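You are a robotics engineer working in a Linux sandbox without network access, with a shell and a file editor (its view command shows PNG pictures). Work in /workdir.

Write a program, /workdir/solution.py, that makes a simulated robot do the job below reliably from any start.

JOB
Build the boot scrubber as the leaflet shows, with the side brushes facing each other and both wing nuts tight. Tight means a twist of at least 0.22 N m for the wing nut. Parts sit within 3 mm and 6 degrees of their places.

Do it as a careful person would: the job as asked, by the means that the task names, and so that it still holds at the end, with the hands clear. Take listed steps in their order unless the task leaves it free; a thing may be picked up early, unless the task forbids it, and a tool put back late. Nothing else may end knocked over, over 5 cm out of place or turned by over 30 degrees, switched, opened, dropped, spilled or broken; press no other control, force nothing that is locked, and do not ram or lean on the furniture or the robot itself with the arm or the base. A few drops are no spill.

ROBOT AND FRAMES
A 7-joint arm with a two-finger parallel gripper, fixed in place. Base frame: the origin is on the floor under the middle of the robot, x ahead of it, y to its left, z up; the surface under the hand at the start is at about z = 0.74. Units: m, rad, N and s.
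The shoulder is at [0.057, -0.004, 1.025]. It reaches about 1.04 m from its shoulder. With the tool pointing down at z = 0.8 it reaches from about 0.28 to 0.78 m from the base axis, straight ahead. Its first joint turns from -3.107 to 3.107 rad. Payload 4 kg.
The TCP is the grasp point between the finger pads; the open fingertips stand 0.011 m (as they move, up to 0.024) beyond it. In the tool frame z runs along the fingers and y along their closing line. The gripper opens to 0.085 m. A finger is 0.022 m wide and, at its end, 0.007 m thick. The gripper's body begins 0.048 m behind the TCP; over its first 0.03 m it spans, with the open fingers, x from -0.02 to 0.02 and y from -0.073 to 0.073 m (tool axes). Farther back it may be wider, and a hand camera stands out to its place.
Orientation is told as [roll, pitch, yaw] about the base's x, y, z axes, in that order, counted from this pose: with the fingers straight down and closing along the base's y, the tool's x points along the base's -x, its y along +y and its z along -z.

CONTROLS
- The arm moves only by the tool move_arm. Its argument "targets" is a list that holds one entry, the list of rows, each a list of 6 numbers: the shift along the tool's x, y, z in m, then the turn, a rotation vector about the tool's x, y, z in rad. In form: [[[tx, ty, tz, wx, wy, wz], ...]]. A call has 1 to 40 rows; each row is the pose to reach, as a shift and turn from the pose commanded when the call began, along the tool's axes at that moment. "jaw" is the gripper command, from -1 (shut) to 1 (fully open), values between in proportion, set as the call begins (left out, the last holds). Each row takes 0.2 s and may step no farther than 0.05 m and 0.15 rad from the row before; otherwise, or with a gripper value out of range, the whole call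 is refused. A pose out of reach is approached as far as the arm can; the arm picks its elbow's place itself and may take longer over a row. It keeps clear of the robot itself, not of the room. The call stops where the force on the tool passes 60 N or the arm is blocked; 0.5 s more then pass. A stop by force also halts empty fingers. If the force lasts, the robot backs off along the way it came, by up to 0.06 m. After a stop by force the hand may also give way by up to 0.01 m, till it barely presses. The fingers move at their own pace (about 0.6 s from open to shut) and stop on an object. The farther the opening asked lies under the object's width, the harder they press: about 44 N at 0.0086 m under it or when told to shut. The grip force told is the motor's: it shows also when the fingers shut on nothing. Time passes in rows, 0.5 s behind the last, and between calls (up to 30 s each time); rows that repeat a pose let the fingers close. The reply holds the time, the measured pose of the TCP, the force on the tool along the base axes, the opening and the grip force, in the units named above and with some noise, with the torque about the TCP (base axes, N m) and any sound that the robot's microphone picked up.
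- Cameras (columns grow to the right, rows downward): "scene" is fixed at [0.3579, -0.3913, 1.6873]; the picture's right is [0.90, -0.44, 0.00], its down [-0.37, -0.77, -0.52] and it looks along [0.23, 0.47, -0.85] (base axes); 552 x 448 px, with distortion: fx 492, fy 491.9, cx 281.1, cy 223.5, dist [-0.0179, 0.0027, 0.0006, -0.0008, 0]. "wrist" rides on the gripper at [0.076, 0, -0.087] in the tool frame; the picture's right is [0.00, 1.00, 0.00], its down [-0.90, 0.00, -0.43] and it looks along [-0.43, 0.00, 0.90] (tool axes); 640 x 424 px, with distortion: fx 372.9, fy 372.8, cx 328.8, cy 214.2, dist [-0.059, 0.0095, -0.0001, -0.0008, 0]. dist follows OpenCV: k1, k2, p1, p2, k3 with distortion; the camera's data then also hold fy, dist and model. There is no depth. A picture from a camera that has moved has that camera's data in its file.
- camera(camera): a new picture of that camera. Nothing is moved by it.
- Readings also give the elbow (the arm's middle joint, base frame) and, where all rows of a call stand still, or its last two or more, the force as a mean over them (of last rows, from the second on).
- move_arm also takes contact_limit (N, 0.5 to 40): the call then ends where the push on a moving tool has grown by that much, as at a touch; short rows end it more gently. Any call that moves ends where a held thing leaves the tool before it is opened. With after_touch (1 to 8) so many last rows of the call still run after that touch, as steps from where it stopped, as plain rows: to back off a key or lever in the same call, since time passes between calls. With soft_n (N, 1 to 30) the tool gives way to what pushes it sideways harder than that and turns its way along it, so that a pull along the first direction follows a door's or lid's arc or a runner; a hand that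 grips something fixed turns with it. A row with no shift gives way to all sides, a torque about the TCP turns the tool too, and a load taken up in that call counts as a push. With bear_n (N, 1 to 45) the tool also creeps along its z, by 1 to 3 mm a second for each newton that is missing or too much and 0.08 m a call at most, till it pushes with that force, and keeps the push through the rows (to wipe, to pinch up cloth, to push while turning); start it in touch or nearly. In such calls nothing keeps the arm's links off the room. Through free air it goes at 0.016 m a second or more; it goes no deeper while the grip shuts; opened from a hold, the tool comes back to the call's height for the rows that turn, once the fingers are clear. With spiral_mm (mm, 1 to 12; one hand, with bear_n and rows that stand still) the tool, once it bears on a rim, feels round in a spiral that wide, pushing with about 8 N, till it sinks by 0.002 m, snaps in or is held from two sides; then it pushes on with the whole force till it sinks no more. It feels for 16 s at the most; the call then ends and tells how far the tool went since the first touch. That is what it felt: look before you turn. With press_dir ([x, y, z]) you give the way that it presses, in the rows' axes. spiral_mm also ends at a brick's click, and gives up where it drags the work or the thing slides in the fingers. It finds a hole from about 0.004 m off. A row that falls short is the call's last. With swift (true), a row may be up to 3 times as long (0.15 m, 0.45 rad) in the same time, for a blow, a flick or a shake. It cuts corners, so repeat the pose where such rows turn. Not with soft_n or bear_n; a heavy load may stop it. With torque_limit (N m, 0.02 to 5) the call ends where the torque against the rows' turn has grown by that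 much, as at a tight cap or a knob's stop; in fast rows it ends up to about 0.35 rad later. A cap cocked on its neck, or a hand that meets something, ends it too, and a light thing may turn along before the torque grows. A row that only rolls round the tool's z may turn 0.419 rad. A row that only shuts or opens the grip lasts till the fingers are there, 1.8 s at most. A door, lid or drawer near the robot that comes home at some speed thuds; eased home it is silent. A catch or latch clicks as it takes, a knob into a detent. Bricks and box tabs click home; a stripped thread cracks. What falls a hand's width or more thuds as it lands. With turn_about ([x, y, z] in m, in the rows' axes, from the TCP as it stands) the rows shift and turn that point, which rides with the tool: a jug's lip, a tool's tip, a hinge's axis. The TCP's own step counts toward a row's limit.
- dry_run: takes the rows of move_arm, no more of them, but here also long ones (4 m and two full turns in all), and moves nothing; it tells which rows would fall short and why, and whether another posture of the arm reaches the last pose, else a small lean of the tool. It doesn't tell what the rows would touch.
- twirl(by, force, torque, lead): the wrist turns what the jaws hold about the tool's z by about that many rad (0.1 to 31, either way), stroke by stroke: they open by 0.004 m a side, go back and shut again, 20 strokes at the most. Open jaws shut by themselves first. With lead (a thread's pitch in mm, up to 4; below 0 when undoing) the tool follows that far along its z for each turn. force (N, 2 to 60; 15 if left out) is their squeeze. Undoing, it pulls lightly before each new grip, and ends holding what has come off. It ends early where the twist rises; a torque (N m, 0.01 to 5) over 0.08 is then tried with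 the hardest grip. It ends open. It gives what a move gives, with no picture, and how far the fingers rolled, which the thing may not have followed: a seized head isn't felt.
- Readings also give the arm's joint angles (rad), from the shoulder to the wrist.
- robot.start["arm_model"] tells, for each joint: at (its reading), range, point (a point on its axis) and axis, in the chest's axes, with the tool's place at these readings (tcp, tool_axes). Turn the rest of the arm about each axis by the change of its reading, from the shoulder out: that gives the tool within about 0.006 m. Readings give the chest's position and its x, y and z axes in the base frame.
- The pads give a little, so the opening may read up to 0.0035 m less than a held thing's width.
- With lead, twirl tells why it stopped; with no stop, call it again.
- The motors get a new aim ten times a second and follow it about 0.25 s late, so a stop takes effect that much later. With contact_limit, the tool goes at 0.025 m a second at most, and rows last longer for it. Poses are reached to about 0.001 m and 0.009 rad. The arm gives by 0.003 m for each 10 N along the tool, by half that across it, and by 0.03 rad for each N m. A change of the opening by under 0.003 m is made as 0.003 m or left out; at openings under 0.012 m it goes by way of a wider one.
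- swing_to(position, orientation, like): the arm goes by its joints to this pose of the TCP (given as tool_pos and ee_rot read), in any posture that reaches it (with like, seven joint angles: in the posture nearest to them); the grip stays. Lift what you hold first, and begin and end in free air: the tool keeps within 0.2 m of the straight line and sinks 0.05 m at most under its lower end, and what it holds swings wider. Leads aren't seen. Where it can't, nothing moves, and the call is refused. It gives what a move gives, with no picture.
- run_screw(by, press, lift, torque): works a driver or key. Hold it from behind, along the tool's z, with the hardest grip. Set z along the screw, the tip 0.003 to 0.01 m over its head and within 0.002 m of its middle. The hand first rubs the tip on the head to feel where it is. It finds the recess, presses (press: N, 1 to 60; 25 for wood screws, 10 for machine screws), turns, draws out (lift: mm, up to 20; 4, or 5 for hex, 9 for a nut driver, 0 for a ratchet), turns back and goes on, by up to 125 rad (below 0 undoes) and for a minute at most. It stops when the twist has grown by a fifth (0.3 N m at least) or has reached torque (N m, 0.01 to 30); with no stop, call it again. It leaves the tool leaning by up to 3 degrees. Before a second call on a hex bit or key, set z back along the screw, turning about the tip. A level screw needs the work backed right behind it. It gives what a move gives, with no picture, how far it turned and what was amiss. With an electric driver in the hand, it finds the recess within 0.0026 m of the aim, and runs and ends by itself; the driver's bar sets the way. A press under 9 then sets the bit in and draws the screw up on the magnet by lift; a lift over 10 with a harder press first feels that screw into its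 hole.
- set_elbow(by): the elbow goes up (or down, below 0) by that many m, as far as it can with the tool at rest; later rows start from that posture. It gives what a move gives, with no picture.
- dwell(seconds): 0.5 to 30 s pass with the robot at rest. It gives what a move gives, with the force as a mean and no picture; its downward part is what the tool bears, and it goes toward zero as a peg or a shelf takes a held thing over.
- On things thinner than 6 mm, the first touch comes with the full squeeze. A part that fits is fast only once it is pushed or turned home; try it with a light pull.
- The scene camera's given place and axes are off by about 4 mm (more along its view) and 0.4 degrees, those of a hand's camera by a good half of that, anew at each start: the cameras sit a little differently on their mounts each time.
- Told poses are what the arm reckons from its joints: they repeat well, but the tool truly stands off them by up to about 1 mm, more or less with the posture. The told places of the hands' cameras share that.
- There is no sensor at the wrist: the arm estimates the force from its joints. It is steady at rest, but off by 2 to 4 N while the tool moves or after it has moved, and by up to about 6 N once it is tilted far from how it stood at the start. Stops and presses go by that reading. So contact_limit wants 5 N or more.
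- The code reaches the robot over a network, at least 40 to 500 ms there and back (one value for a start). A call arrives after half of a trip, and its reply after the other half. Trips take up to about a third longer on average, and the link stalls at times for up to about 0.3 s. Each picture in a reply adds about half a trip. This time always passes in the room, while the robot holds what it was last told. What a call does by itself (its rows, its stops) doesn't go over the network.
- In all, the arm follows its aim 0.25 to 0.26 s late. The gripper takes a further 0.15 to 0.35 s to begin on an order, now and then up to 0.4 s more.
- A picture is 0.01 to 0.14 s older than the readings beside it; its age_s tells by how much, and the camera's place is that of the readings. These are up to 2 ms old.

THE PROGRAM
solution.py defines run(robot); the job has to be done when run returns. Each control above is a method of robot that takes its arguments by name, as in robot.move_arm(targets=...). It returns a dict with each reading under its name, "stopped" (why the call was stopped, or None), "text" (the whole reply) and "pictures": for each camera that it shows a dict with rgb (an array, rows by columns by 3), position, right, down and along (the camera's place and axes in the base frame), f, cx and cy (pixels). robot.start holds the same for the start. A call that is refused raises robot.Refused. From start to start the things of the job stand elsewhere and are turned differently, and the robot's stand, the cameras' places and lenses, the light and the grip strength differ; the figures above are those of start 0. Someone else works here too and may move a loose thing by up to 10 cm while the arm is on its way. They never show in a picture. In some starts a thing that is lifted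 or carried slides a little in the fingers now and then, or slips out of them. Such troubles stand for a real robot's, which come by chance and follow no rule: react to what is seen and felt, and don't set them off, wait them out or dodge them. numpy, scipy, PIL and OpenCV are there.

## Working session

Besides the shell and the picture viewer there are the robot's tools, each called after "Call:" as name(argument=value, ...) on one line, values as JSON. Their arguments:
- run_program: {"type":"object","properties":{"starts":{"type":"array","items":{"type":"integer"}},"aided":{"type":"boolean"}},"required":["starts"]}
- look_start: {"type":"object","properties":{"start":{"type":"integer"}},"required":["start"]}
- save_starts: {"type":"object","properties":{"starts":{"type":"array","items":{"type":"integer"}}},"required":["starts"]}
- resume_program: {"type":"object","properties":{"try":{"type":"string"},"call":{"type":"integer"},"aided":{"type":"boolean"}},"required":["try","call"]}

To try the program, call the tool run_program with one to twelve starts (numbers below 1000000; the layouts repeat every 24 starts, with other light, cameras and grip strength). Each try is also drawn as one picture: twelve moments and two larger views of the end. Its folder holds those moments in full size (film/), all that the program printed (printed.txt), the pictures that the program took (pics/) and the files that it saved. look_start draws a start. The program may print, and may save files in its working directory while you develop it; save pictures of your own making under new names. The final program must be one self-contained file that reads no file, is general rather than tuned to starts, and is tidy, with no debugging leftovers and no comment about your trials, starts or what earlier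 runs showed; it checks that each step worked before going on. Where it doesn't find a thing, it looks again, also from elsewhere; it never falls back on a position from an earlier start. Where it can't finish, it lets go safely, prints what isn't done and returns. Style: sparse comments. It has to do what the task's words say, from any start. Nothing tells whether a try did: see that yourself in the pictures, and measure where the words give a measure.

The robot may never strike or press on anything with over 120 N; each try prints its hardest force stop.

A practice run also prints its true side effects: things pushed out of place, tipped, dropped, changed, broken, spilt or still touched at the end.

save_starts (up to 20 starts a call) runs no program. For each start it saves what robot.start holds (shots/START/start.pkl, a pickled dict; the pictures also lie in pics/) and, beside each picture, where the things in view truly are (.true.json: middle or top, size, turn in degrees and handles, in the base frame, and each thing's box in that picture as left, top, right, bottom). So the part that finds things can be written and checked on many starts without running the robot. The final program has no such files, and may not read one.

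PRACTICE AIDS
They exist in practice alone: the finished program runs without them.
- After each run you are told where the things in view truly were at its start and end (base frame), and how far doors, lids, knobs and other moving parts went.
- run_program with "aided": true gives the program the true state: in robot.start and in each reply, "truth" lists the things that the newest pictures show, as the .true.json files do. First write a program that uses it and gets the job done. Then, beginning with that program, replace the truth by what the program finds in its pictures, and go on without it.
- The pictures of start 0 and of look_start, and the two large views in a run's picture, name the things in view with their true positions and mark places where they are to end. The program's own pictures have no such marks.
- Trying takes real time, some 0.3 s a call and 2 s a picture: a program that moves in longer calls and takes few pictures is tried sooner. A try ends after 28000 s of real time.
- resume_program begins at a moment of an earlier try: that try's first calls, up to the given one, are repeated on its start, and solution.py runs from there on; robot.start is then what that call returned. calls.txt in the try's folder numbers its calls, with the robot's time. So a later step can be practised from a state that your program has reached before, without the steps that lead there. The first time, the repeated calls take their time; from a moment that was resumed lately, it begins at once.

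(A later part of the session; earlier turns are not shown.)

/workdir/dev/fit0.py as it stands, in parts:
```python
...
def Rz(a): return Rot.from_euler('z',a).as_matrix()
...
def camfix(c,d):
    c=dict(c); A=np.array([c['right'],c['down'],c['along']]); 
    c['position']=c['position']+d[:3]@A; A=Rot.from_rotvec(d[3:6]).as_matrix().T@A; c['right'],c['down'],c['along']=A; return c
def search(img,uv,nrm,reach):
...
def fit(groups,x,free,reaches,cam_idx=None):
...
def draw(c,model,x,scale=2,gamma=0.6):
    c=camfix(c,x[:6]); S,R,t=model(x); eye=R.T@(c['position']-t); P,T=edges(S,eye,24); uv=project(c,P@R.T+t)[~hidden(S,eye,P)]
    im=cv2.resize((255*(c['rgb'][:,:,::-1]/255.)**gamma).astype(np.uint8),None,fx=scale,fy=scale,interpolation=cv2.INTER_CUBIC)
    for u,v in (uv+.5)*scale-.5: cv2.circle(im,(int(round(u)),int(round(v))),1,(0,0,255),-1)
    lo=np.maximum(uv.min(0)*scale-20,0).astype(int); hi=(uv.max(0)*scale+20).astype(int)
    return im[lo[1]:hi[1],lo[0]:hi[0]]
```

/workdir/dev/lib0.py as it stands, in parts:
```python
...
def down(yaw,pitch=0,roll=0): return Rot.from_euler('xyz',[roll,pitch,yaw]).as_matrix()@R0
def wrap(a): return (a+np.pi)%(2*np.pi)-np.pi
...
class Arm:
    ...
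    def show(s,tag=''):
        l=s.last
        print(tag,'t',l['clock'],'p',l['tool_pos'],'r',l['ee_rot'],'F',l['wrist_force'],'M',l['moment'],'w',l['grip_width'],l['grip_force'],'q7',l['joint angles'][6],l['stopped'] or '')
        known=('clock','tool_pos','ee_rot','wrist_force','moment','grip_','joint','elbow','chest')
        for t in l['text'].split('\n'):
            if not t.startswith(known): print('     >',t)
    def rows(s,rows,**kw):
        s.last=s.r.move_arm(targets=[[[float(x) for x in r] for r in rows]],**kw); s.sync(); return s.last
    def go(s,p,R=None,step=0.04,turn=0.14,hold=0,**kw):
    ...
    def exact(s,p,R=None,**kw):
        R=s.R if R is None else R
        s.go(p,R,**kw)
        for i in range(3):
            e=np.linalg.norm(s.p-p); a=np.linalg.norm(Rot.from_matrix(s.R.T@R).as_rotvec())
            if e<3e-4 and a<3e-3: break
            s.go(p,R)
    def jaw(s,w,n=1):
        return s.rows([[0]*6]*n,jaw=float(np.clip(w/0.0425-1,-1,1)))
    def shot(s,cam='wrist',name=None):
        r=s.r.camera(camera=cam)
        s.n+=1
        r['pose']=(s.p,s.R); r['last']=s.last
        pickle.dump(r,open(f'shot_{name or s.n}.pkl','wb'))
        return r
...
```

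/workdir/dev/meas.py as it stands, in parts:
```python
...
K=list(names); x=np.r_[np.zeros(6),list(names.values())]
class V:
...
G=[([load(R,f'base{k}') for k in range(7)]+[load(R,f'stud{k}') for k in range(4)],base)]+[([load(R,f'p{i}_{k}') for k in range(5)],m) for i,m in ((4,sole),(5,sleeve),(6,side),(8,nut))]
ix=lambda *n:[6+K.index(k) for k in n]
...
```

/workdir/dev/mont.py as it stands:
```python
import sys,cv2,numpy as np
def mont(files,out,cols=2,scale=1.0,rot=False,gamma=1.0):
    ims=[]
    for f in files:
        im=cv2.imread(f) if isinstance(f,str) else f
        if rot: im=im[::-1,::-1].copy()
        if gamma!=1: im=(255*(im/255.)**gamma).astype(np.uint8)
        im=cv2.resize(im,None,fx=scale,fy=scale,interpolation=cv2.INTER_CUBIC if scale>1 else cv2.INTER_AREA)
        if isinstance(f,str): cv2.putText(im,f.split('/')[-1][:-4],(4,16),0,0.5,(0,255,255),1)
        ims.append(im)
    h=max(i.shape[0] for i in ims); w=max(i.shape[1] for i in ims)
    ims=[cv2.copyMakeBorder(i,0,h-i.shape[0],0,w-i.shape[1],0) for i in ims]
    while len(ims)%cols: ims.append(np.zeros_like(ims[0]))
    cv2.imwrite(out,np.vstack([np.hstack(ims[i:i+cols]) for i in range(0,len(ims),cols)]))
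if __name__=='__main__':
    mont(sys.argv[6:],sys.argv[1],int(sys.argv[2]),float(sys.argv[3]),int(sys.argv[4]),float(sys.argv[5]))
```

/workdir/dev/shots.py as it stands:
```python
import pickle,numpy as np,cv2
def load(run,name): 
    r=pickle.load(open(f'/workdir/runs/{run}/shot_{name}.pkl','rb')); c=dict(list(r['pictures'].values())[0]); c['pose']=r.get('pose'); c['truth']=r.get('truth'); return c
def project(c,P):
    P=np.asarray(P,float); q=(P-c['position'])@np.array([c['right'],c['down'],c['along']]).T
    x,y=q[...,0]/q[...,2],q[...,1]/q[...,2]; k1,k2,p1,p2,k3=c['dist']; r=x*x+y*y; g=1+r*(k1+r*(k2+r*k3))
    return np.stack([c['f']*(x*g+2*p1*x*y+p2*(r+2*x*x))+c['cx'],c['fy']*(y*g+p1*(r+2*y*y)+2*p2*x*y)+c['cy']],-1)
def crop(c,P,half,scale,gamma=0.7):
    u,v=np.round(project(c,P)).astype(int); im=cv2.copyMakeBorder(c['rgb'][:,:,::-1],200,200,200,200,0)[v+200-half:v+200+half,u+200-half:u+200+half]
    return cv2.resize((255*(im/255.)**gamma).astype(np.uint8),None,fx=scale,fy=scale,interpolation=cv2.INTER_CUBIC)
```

View /workdir/v/a.png

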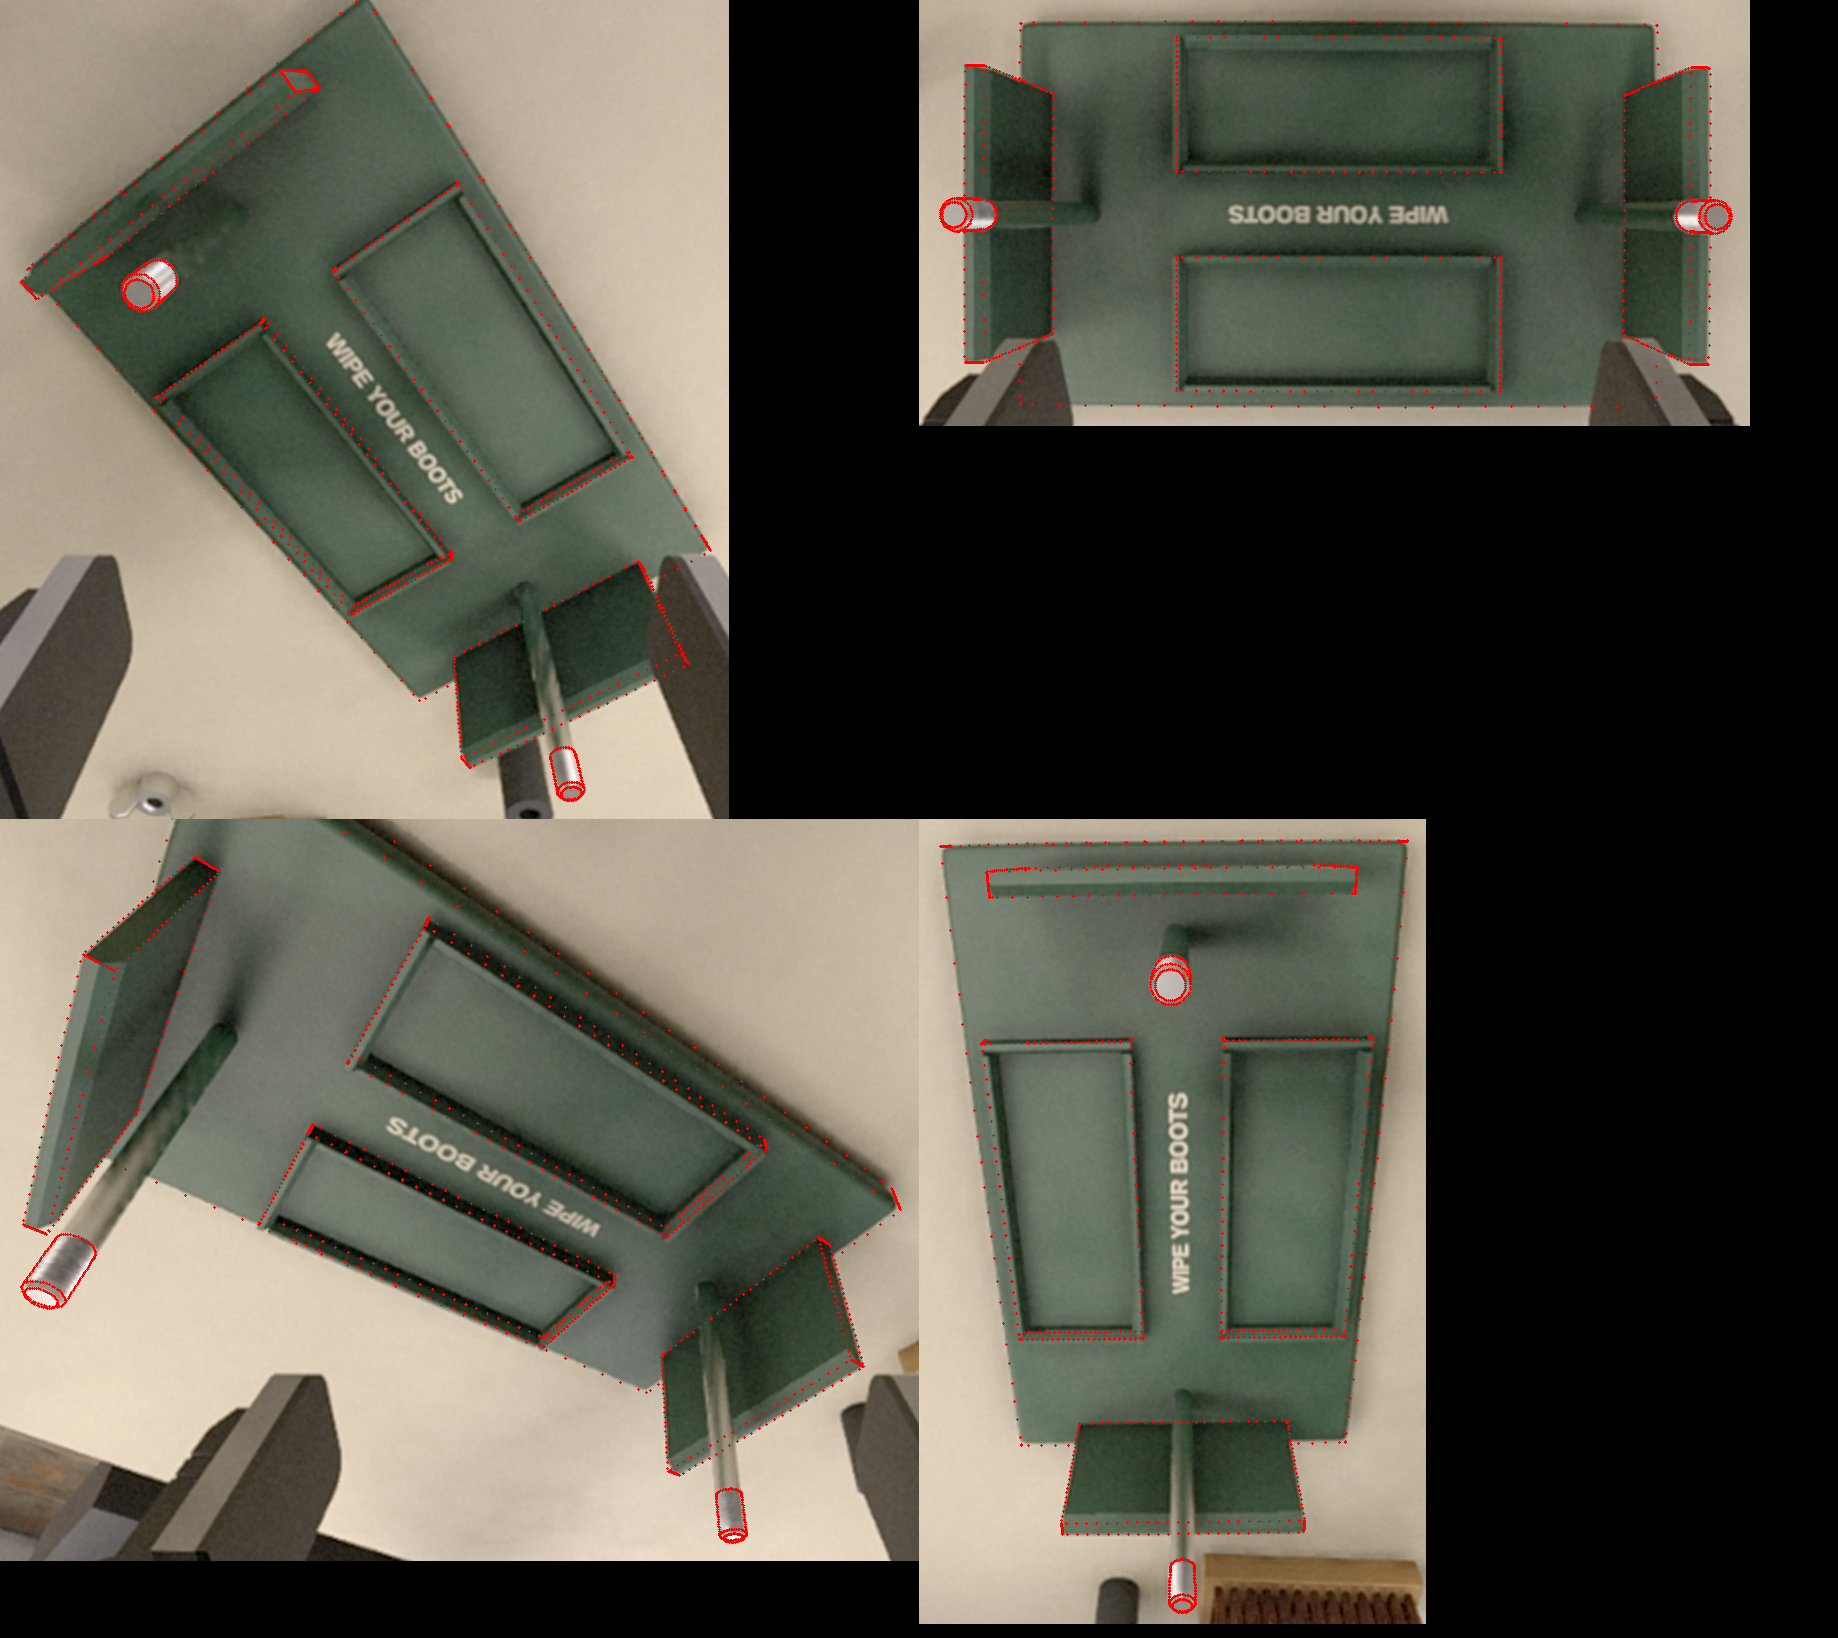

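View /workdir/v/b.png

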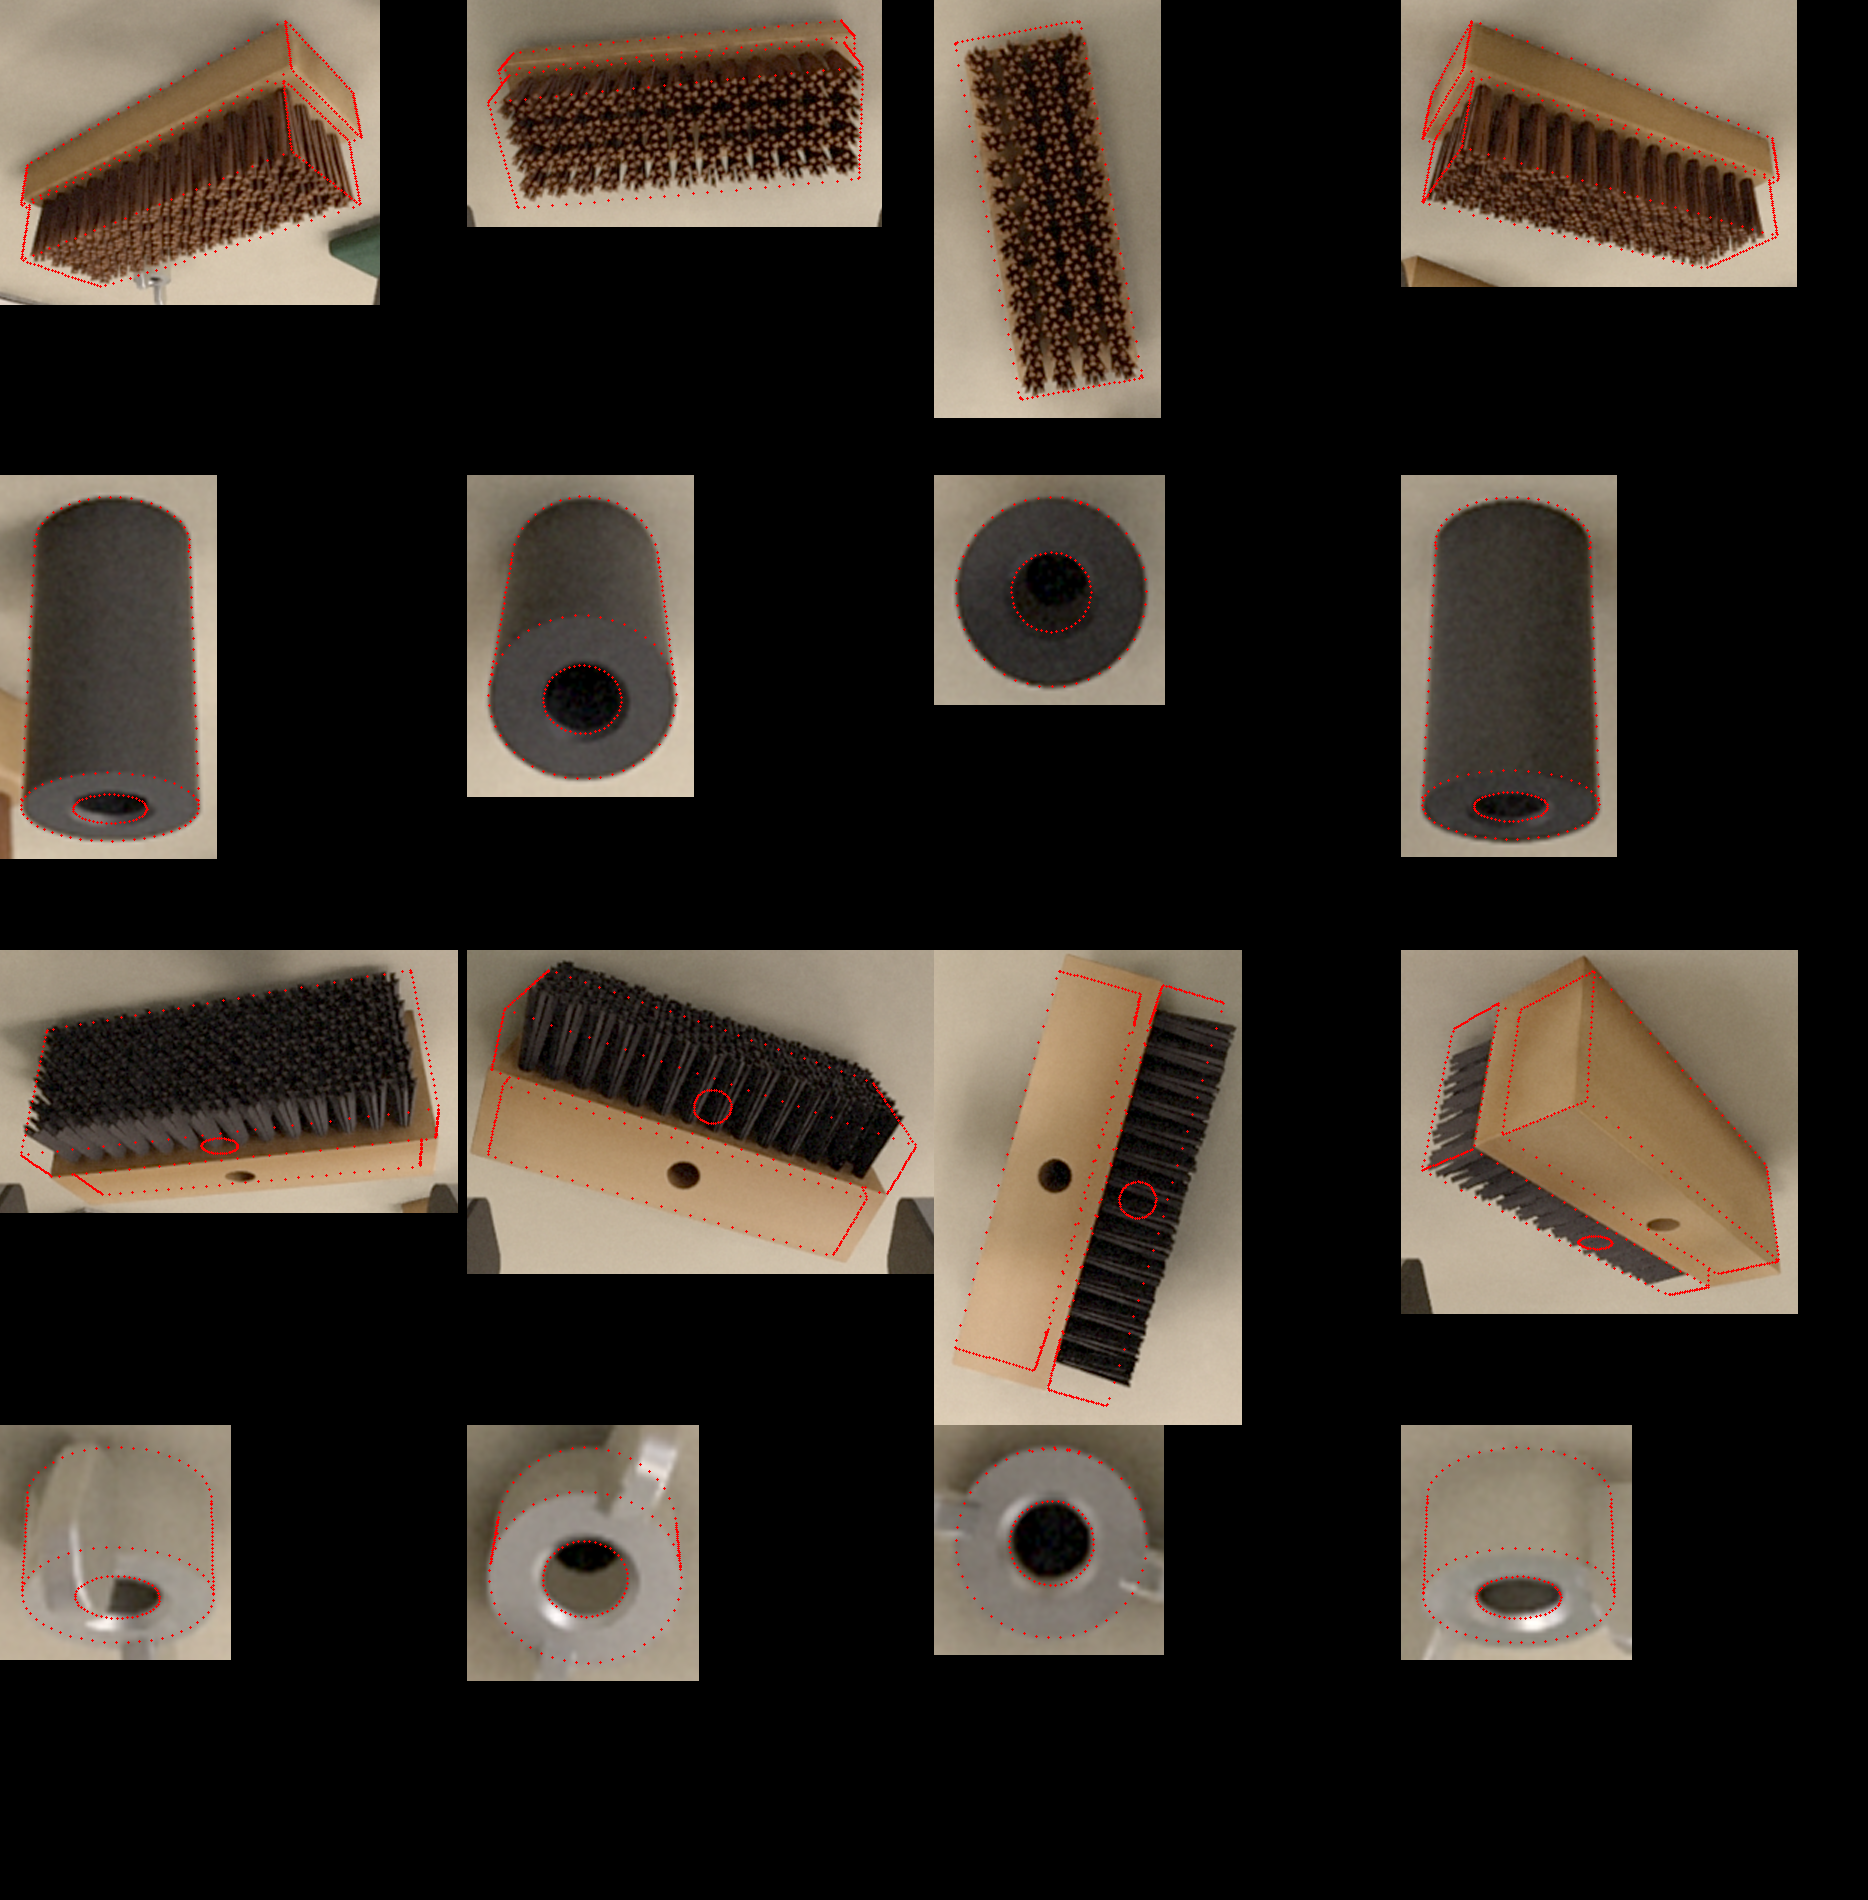

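```bash
cd /workdir/dev; cat > meas2.py <<'E'
from meas import *
x=np.load('x.npy')
def setv(**k):
    for a,b in k.items(): x[6+K.index(a)]=b
setv(dx=.684+.012*np.cos(1.155),dy=-.241+.012*np.sin(1.155),dW=.014,dL=.06,dH=.045,dh=0,dr=.0047)
def side(x):
    v=V(x); return [('box',(-v.dW,-v.dL,0),(v.dW,v.dL,v.dH)),('ring',v.dh,0,v.dr,0,v.dH),('box',(-.038,-.053,.005),(-.015,.053,.04))],Rz(v.da),np.array([v.dx,v.dy,v.z])
x=fit([(G[3][0],side)],x,ix('dx','dy','da','dW','dL','dH','dr','dh'),[6,4,3,2,2])
print({k:round(float(v)*1e3,2) for k,v in zip(K,x[6:]) if k[0]=='d'})
ims=[draw(G[3][0][i],side,x,1.0) for i in (0,1,2,4)]
def rect(c,o,a,b,na,nb,s):
    c=camfix(c,x[:6]); A,B=np.meshgrid(np.arange(*na,1/s)*1e-3,np.arange(*nb,1/s)[::-1]*1e-3)
    uv=project(c,o+A[...,None]*a+B[...,None]*b).astype('f'); im=cv2.remap(c['rgb'][:,:,::-1],uv[...,0],uv[...,1],cv2.INTER_CUBIC)
    im=cv2.normalize(im,None,0,255,cv2.NORM_MINMAX)
    for i in range(na[0],na[1],5):
        for j in range(nb[0],nb[1],5): cv2.circle(im,(int((i-na[0])*s),int((nb[1]-j)*s)-1),2 if i==0 or j==0 else 1,(0,0,255),-1)
    return im
v=V(x); o=np.array([v.nx,v.ny,.74]); a=Rz(v.na)[:,0]; b=Rz(v.na)[:,1]; z=np.array([0,0,1.])
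ims+=[rect(G[4][0][4],o+0.0015*b*np.sign(b@(G[4][0][4]['position']-o)),a,z,(-25,25),(-5,30),7),rect(G[4][0][2],o+z*.02,a,b,(-25,25),(-15,15),7)]
o=np.array([v.bx,v.by,.74]); a=Rz(v.ba)[:,0]; b=Rz(v.ba)[:,1]
ims+=[rect(G[0][0][3],o+z*.018,a,b,(30,75),(5,75),5),rect(G[0][0][3],o+z*.018,a,b,(-75,-30),(-75,-5),5)]
mont(ims,'/workdir/v/a.png',4)
E
python3 meas2.py
```

```text
med res 0.42779781432848774 689
{'dx': 688.32, 'dy': -229.96, 'da': 1150.19, 'dW': 14.0, 'dL': 59.77, 'dH': 45.31, 'dr': 4.75, 'dh': 0.08}
```

View /workdir/v/a.png

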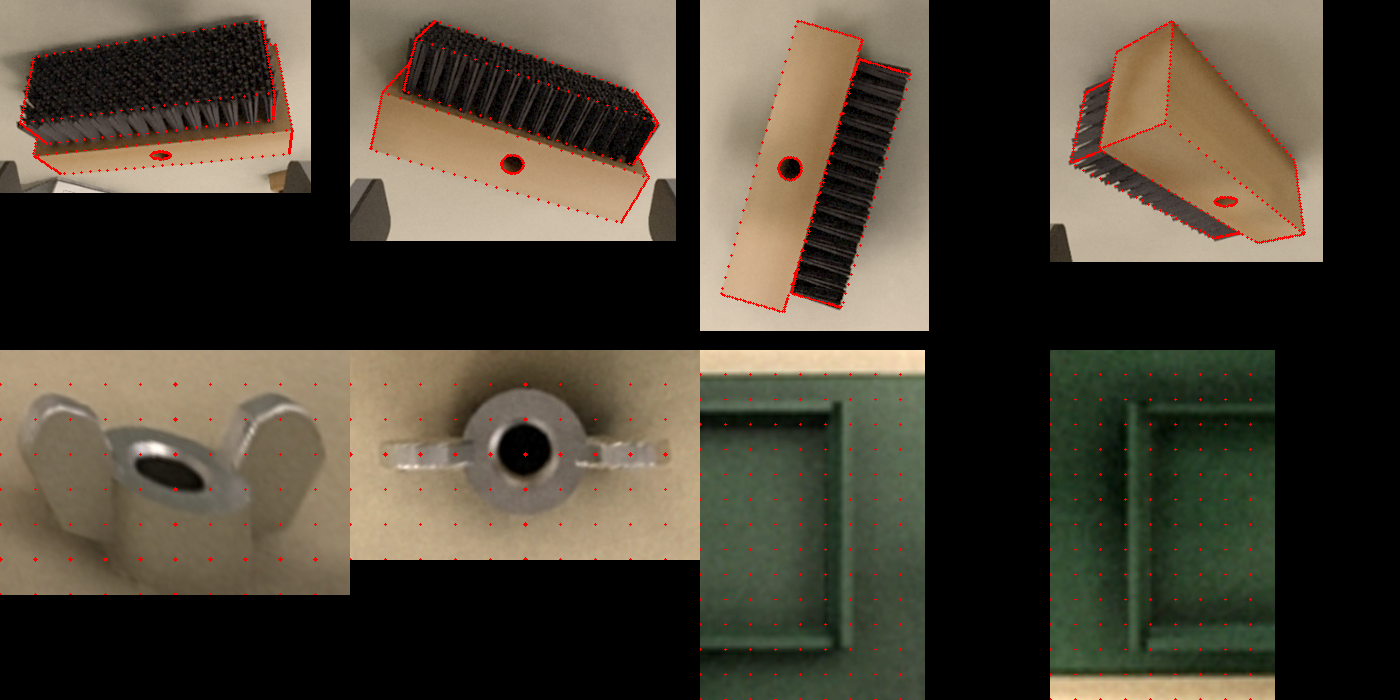

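```bash
cd /workdir; cat >> dev/lib0.py <<'E'
def pick_yaw(p,y):
    a=np.arctan2(p[1],p[0]-.06)
    return y if abs(wrap(y-a-np.pi))<np.pi/2 else y+np.pi
BASE=np.array([.5688,.1921,.74]); BY=1.6803
U=np.array([np.cos(BY),np.sin(BY),0]); V=np.array([-U[1],U[0],0]); Z=np.array([0,0,1.])
def tell(a,name):
    r=a.shot(name=name); print(name,[(t['name'],t['centre'],t['yaw'],t['tilt']) for t in r['truth'] if np.linalg.norm(np.array(t['centre'][:2])-a.p[:2])<0.14])
E
cp dev/lib0.py solution.py; cat >> solution.py <<'E'

def run(robot):
    a=Arm(robot)
    def grab(p,y,z,w,name):
        R=down(y)
        a.go([p[0],p[1],0.93],R); a.jaw(w); a.exact([p[0],p[1],z+0.05],R); a.exact([p[0],p[1],z],R,step=0.02); a.show('at'); a.shot(name=name+'_pre')
        a.jaw(0,2); a.show('shut'); a.shot(name=name+'_shut'); a.go([p[0],p[1],0.94],R); a.show('lift'); tell(a,name+'_held')
    def put(p,y,z0,z1,w,name):
        R=down(y)
        a.go([p[0],p[1],0.94],R); a.exact([p[0],p[1],z0],R); a.show('over'); tell(a,name+'_over')
        a.go([p[0],p[1],z1],R,step=0.004,contact_limit=8); a.show('down'); tell(a,name+'_down')
        if w:
            a.jaw(w); a.go(a.p+Z*0.07); a.show('up');tell(a,name+'_up')
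    grab([.6558,-.026],np.pi+0.03,0.771,0.06,'sole')
    put(BASE-V*0.04,BY,0.771+0.03,0.771+0.008,0.05,'sole')
    grab([.5591,-.0417],np.pi,0.74+0.025+0.024,0.045,'sleeve')
    put(BASE-U*0.092,BY,0.789+0.116,0.789+0.016,0.035,'sleeve')
    c=np.array([.6883,-.22996])-0.012*np.array([np.cos(1.15),np.sin(1.15)])
    grab(c,1.15+np.pi/2,0.74+0.02+0.02,0.075,'side')
    put(BASE-U*0.080,BY+np.pi+np.pi/2-2*np.pi if False else BY+np.pi/2+np.pi,0.78+0.116,0.78+0.048,0.07,'side')
E
sed -i 's/BY+np.pi+np.pi\/2-2\*np.pi if False else //' solution.py
```

```text
(no output)
```

```bash
cd /workdir; sed -i 's/put(BASE-U\*0.092,BY,/put(BASE+U*0.092,BY,/; s/put(BASE-U\*0.080,BY+np.pi\/2+np.pi,/put(BASE+U*0.080,BY+np.pi\/2,/' solution.py; sed -i 's/put(BASE+U\*0.092,BY,/put(BASE+U*0.092,BY,/' solution.py; tail -8 solution.py
```

```text
            a.jaw(w); a.go(a.p+Z*0.07); a.show('up');tell(a,name+'_up')
    grab([.6558,-.026],np.pi+0.03,0.771,0.06,'sole')
    put(BASE-V*0.04,BY,0.771+0.03,0.771+0.008,0.05,'sole')
    grab([.5591,-.0417],np.pi,0.74+0.025+0.024,0.045,'sleeve')
    put(BASE+U*0.092,BY,0.789+0.116,0.789+0.016,0.035,'sleeve')
    c=np.array([.6883,-.22996])-0.012*np.array([np.cos(1.15),np.sin(1.15)])
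    grab(c,1.15+np.pi/2,0.74+0.02+0.02,0.075,'side')
    put(BASE+U*0.080,BY+np.pi/2,0.78+0.116,0.78+0.048,0.07,'side')
```

Call:
run_program(starts=[0], aided=true)

```text
start 0: the program ran to its end; ended at 88 s after 79 calls; force stops 0; side effects: none; picture: runs/006_start0/film.png
truly, at the start (base frame, m): scrubber base middle [0.569, 0.192, 0.795], turned 96.0 degrees; sole brush middle [0.642, 0.52, 0.759], turned 89.0 degrees; riser sleeve middle [0.604, 0.379, 0.76], turned 13.0 degrees; side brush middle [0.755, 0.423, 0.762], turned -19.0 degrees; sole brush middle [0.656, -0.026, 0.759], turned 1.0 degrees; riser sleeve middle [0.56, -0.042, 0.76], turned 61.0 degrees; side brush middle [0.684, -0.241, 0.762], turned 66.0 degrees; wing nut middle [0.778, 0.319, 0.751], turned -34.0 degrees; wing nut middle [0.736, 0.054, 0.751], turned -115.0 degrees
truly, at the end (base frame, m): scrubber base middle [0.569, 0.192, 0.795], turned 96.0 degrees; sole brush middle [0.642, 0.52, 0.759], turned 89.0 degrees; riser sleeve middle [0.604, 0.379, 0.76], turned 13.0 degrees; side brush middle [0.755, 0.423, 0.762], turned -19.0 degrees; sole brush middle [0.609, 0.196, 0.771], turned -84.0 degrees; side brush middle [0.56, 0.272, 0.814], turned 96.0 degrees; wing nut middle [0.778, 0.319, 0.751], turned -34.0 degrees; wing nut middle [0.736, 0.054, 0.751], turned -115.0 degrees; leaflet middle [0.935, 0.061, 0.873], turned -83.0 degrees
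 44.3 q7 -2.105 
sleeve_down [('scrubber base', [0.569, 0.192, 0.795], 96.0, 0), ('riser sleeve', [0.604, 0.379, 0.76], 13.0, 0), ('sole brush', [0.609, 0.196, 0.771], -84.0, 0), ('riser sleeve', [0.559, 0.283, 0.779], -11.0, 0)]
up t 58.2 p [0.5589, 0.2824, 0.8761] r [-0.002, 0.0, 1.681] F [0.1, 2.6, -1.6] M [-0.47, 0.04, -0.09] w 0.0348 0.1 q7 -2.098 
sleeve_up [('scrubber base', [0.569, 0.192, 0.795], 96.0, 0), ('riser sleeve', [0.604, 0.379, 0.76], 13.0, 0), ('sole brush', [0.609, 0.196, 0.771], -84.0, 0), ('riser sleeve', [0.559, 0.283, 0.772], -12.0, 0)]
at t 70.4 p [0.6838, -0.2404, 0.7798] r [0.0, -0.002, 2.723] F [1.0, 0.7, 1.8] M [-0.11, 0.1, 0.12] w 0.0747 0.0 q7 -0.241 
shut t 72.6 p [0.6838, -0.2405, 0.7799] r [0.002, -0.002, 2.723] F [1.1, 0.8, 1.8] M [-0.19, 0.19, 0.1] w 0.052 43.6 q7 -0.243 
     > mean force: [0.99, 0.77, 1.78]
lift t 74.4 p [0.6831, -0.2403, 0.9395] r [0.002, -0.002, 2.723] F [1.7, 2.3, -1.9] M [-0.46, 0.22, -0.05] w 0.052 43.1 q7 -0.171 
side_held [('side brush', [0.683, -0.241, 0.922], 66.0, 0)]
over t 81.4 p [0.5602, 0.2716, 0.896] r [0.004, 0.004, -3.026] F [2.0, 1.9, -2.9] M [-0.33, 0.36, 0.06] w 0.052 43.9 q7 -0.682 
side_over [('scrubber base', [0.569, 0.192, 0.795], 96.0, 0), ('riser sleeve', [0.604, 0.379, 0.76], 13.0, 0), ('sole brush', [0.609, 0.196, 0.771], -84.0, 0), ('riser sleeve', [0.559, 0.283, 0.772], -12.0, 0), ('side brush', [0.56, 0.272, 0.879], 96.0, 0)]
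down t 86.0 p [0.5599, 0.272, 0.832] r [0.0, 0.0, -3.031] F [0.7, 0.2, 0.6] M [-0.25, 0.13, 0.21] w 0.052 43.3 q7 -0.724 stopped in row 18: the force on the tool changed by as much as was asked; the commanded pose now lies on the row's line, as far along as the tool got
     > stopped in row 18: the force on the tool changed by as much as was asked; the commanded pose now lies on the row's line, as far along as the tool got
side_down [('scrubber base', [0.569, 0.192, 0.795], 96.0, 0), ('riser sleeve', [0.604, 0.379, 0.76], 13.0, 0), ('sole brush', [0.609, 0.196, 0.771], -84.0, 0), ('riser sleeve', [0.559, 0.283, 0.772], -12.0, 0), ('side brush', [0.56, 0.272, 0.814], 96.0, 0)]
up t 88.1 p [0.5597, 0.2709, 0.9025] r [0.0, 0.002, -3.031] F [1.1, 1.8, 0.4] M [-0.5, 0.06, -0.07] w 0.0699 0.0 q7 -0.679 
side_up [('scrubber base', [0.569, 0.192, 0.795], 96.0, 0), ('riser sleeve', [0.604, 0.379, 0.76], 13.0, 0), ('sole brush', [0.609, 0.196, 0.771], -84.0, 0), ('riser sleeve', [0.559, 0.283, 0.772], -12.0, 0), ('side brush', [0.56, 0.272, 0.814], 96.0, 0)]
```

```bash
cd /workdir; grep -v "^sole_\|^sleeve_\|^side_\|mean force" runs/006_start0/printed.txt | cut -c1-150 | head -14; python3 - <<'E'
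import sys; sys.path.insert(0,'/workdir/dev')
from shots import *; from mont import mont
R='006_start0'
mont([load(R,f'{p}_{n}')['rgb'][:,:,::-1] for p in ('sole','sleeve','side') for n in ('pre','over','down')],'/workdir/v/b.png',3,0.75,gamma=0.7)
E
```

```text
at t 14.1 p [0.655, -0.026, 0.7706] r [0.002, -0.002, -3.11] F [1.3, 1.9, 0.2] M [-0.24, 0.29, 0.11] w 0.0605 0.1 q7 -0.239 
shut t 16.1 p [0.6552, -0.026, 0.7708] r [0.002, -0.001, -3.116] F [1.2, 2.0, 0.1] M [-0.19, 0.31, 0.03] w 0.04 43.6 q7 -0.243 
lift t 17.9 p [0.6551, -0.026, 0.9399] r [-0.004, 0.003, -3.11] F [1.9, 1.1, -1.9] M [-0.13, 0.3, -0.02] w 0.04 43.9 q7 -0.162 
over t 24.7 p [0.6083, 0.1971, 0.8015] r [-0.002, 0.0, 1.676] F [2.0, 1.4, -1.6] M [-0.19, 0.31, 0.09] w 0.04 43.6 q7 -1.929 
down t 27.1 p [0.6086, 0.1965, 0.7828] r [0.0, -0.002, 1.683] F [1.9, 1.5, 0.8] M [-0.21, 0.21, 0.11] w 0.04 43.7 q7 -1.92 stopped in row 6: the force
     > stopped in row 6: the force on the tool changed by as much as was asked; the commanded pose now lies on the row's line, as far along as the too
up t 29.4 p [0.6083, 0.1961, 0.8528] r [0.0, -0.002, 1.683] F [1.7, 1.4, -2.1] M [-0.35, 0.16, 0.15] w 0.0501 0.1 q7 -1.899 
at t 40.6 p [0.5591, -0.0424, 0.789] r [-0.002, -0.005, 3.136] F [1.6, 2.5, -1.2] M [-0.37, 0.22, 0.06] w 0.0449 0.1 q7 -0.318 
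shut t 42.3 p [0.5592, -0.0428, 0.7891] r [-0.002, -0.005, 3.136] F [1.6, 2.6, -1.2] M [-0.39, 0.22, 0.06] w 0.0216 43.8 q7 -0.318 
lift t 44.0 p [0.5585, -0.041, 0.9403] r [-0.002, 0.004, -3.136] F [0.8, 0.5, -1.3] M [-0.04, 0.08, 0.17] w 0.0216 44.0 q7 -0.22 
over t 50.2 p [0.5585, 0.2847, 0.9048] r [0.002, 0.004, 1.679] F [1.2, 1.8, -0.3] M [-0.21, 0.21, 0.03] w 0.0208 44.1 q7 -2.098 
down t 55.9 p [0.5589, 0.2838, 0.8055] r [0.0, 0.0, 1.681] F [1.1, 5.2, 3.8] M [-0.43, 0.03, 0.19] w 0.0208 44.3 q7 -2.105 
up t 58.2 p [0.5589, 0.2824, 0.8761] r [-0.002, 0.0, 1.681] F [0.1, 2.6, -1.6] M [-0.47, 0.04, -0.09] w 0.0348 0.1 q7 -2.098 
at t 70.4 p [0.6838, -0.2404, 0.7798] r [0.0, -0.002, 2.723] F [1.0, 0.7, 1.8] M [-0.11, 0.1, 0.12] w 0.0747 0.0 q7 -0.241 
```

View /workdir/v/b.png

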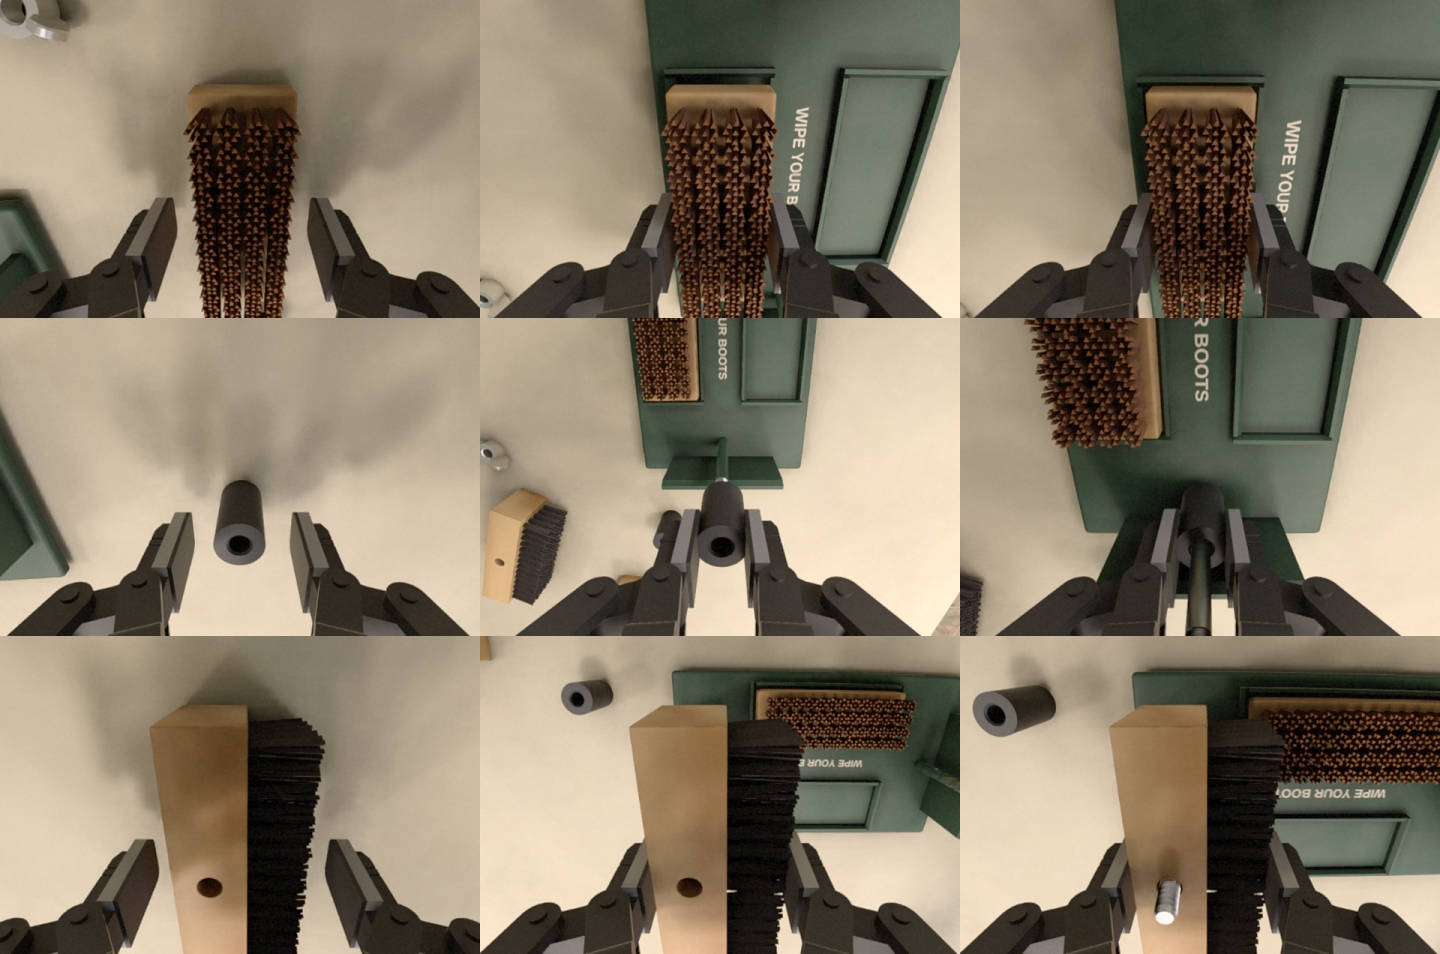

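```bash
cd /workdir; cp dev/lib0.py solution.py; cat >> solution.py <<'E'

def run(robot):
    a=Arm(robot)
    a.go([a.p[0],a.p[1],0.94])
    p=[.7359,.0539]; R=down(np.radians(-115)); z=0.7655
    a.go([0.70,p[1],0.93],R); a.jaw(0.04); a.exact([p[0],p[1],z+0.05],R); a.exact([p[0],p[1],z],R,step=0.02); a.show('at'); a.shot(name='nut_pre')
    a.jaw(0,2); a.show('shut'); a.shot(name='nut_shut'); a.go([.7,p[1],0.94],R); a.show('lift'); tell(a,'nut_held')
    s=BASE+U*0.092; y=np.arctan2(s[1],s[0]-.06)+np.pi*1.5; R=down(y)
    a.go([s[0],s[1],0.94],R); a.exact([s[0],s[1],z+0.116],R); a.show('over'); tell(a,'over')
    a.go([s[0],s[1],z+0.10],R,step=0.002,contact_limit=6); a.show('down'); tell(a,'down')
    for k in range(5):
        for j in range(2):
            a.rows([[0,0,0,0,0,np.pi/2*(i+1)/5] for i in range(5)],bear_n=5,torque_limit=0.4); a.show(f'turn{k}')
        tell(a,f'turn{k}')
        a.jaw(0.056); 
        a.rows([[0,0,0,0,0,-np.pi*(i+1)/8] for i in range(8)]); a.show('back')
        tell(a,f'back{k}')
        a.jaw(0,2); a.show('shut')
E
```

```text
(no output)
```

Call:
resume_program(try="runs/006_start0", call=79, aided=true)

```text
start 0: the program ran to its end; ended at 177 s after 59 calls; force stops 0; side effects: bs nut1 is still touched; picture: runs/007_start0/film.png
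truly, at the start (base frame, m): scrubber base middle [0.569, 0.192, 0.795], turned 96.0 degrees; sole brush middle [0.642, 0.52, 0.759], turned 89.0 degrees; riser sleeve middle [0.604, 0.379, 0.76], turned 13.0 degrees; side brush middle [0.755, 0.423, 0.762], turned -19.0 degrees; sole brush middle [0.656, -0.026, 0.759], turned 1.0 degrees; riser sleeve middle [0.56, -0.042, 0.76], turned 61.0 degrees; side brush middle [0.684, -0.241, 0.762], turned 66.0 degrees; wing nut middle [0.778, 0.319, 0.751], turned -34.0 degrees; wing nut middle [0.736, 0.054, 0.751], turned -115.0 degrees
truly, at the end (base frame, m): scrubber base middle [0.569, 0.192, 0.795], turned 96.0 degrees; sole brush middle [0.642, 0.52, 0.759], turned 89.0 degrees; riser sleeve middle [0.604, 0.379, 0.76], turned 13.0 degrees; side brush middle [0.755, 0.423, 0.762], turned -19.0 degrees; sole brush middle [0.608, 0.196, 0.771], turned -83.0 degrees; side brush middle [0.561, 0.272, 0.814], turned 97.0 degrees; wing nut middle [0.778, 0.319, 0.751], turned -34.0 degrees; wing nut middle [0.559, 0.284, 0.852], turned -163.0 degrees; leaflet middle [0.935, 0.061, 0.873], turned -83.0 degrees
ed one
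     > stopped in row 5: the torque grew by the amount asked; the commanded pose is now the measured one
turn3 t 157.2 p [0.5593, 0.2841, 0.861] r [0.0, 0.002, -2.874] F [0.3, 2.0, -0.7] M [-0.41, 0.0, -0.03] w 0.0189 43.8 q7 -0.744 stopped in row 3: the torque grew by the amount asked; the commanded pose is now the measured one
     > stopped in row 3: the torque grew by the amount asked; the commanded pose is now the measured one
turn3 [('scrubber base', [0.569, 0.192, 0.795], 96.0, 0), ('riser sleeve', [0.604, 0.379, 0.76], 13.0, 0), ('sole brush', [0.608, 0.196, 0.771], -83.0, 0), ('riser sleeve', [0.558, 0.283, 0.772], -12.0, 0), ('side brush', [0.561, 0.272, 0.814], 97.0, 0), ('wing nut', [0.559, 0.284, 0.853], 16.0, 0)]
back t 162.1 p [0.5596, 0.2842, 0.8606] r [0.004, -0.005, 0.269] F [2.8, 1.8, -1.3] M [-0.24, 0.44, 0.08] w 0.0564 0.1 q7 2.192 
back3 [('scrubber base', [0.569, 0.192, 0.795], 96.0, 0), ('riser sleeve', [0.604, 0.379, 0.76], 13.0, 0), ('sole brush', [0.608, 0.196, 0.771], -83.0, 0), ('riser sleeve', [0.558, 0.283, 0.772], -12.0, 0), ('side brush', [0.561, 0.272, 0.814], 97.0, 0), ('wing nut', [0.559, 0.284, 0.853], 16.0, 0)]
shut t 164.0 p [0.5598, 0.2842, 0.8614] r [0.002, -0.005, 0.267] F [2.6, 1.3, 0.1] M [-0.32, 0.43, 0.13] w 0.0189 43.4 q7 2.189 
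     > mean force: [2.6, 1.51, -0.54]
turn4 t 166.9 p [0.5592, 0.2827, 0.8608] r [0.0, -0.003, -1.295] F [-0.9, -1.6, 5.0] M [-0.11, 0.24, 0.31] w 0.0189 44.3 q7 0.731 
turn4 t 169.8 p [0.5577, 0.2835, 0.861] r [0.0, -0.002, -2.857] F [-1.6, -1.4, 5.6] M [-0.21, 0.24, 0.3] w 0.0189 43.8 q7 -0.66 
turn4 [('scrubber base', [0.569, 0.192, 0.795], 96.0, 0), ('riser sleeve', [0.604, 0.379, 0.76], 13.0, 0), ('sole brush', [0.608, 0.196, 0.771], -83.0, 0), ('riser sleeve', [0.559, 0.283, 0.772], -13.0, 0), ('side brush', [0.561, 0.272, 0.814], 95.0, 0), ('wing nut', [0.559, 0.284, 0.852], -163.0, 0)]
back t 175.3 p [0.5597, 0.2843, 0.8578] r [0.004, -0.003, 0.276] F [1.6, 2.1, -1.0] M [-0.4, 0.23, 0.15] w 0.0564 0.1 q7 2.217 
back4 [('scrubber base', [0.569, 0.192, 0.795], 96.0, 0), ('riser sleeve', [0.604, 0.379, 0.76], 13.0, 0), ('sole brush', [0.608, 0.196, 0.771], -83.0, 0), ('riser sleeve', [0.559, 0.283, 0.772], -13.0, 0), ('side brush', [0.561, 0.272, 0.814], 95.0, 0), ('wing nut', [0.559, 0.284, 0.852], -163.0, 0)]
shut t 177.0 p [0.5604, 0.2842, 0.8618] r [0.002, -0.007, 0.272] F [2.3, 2.2, 5.0] M [-0.35, 0.27, 0.1] w 0.0189 44.0 q7 2.217 
     > mean force: [2.13, 2.0, 3.27]
```

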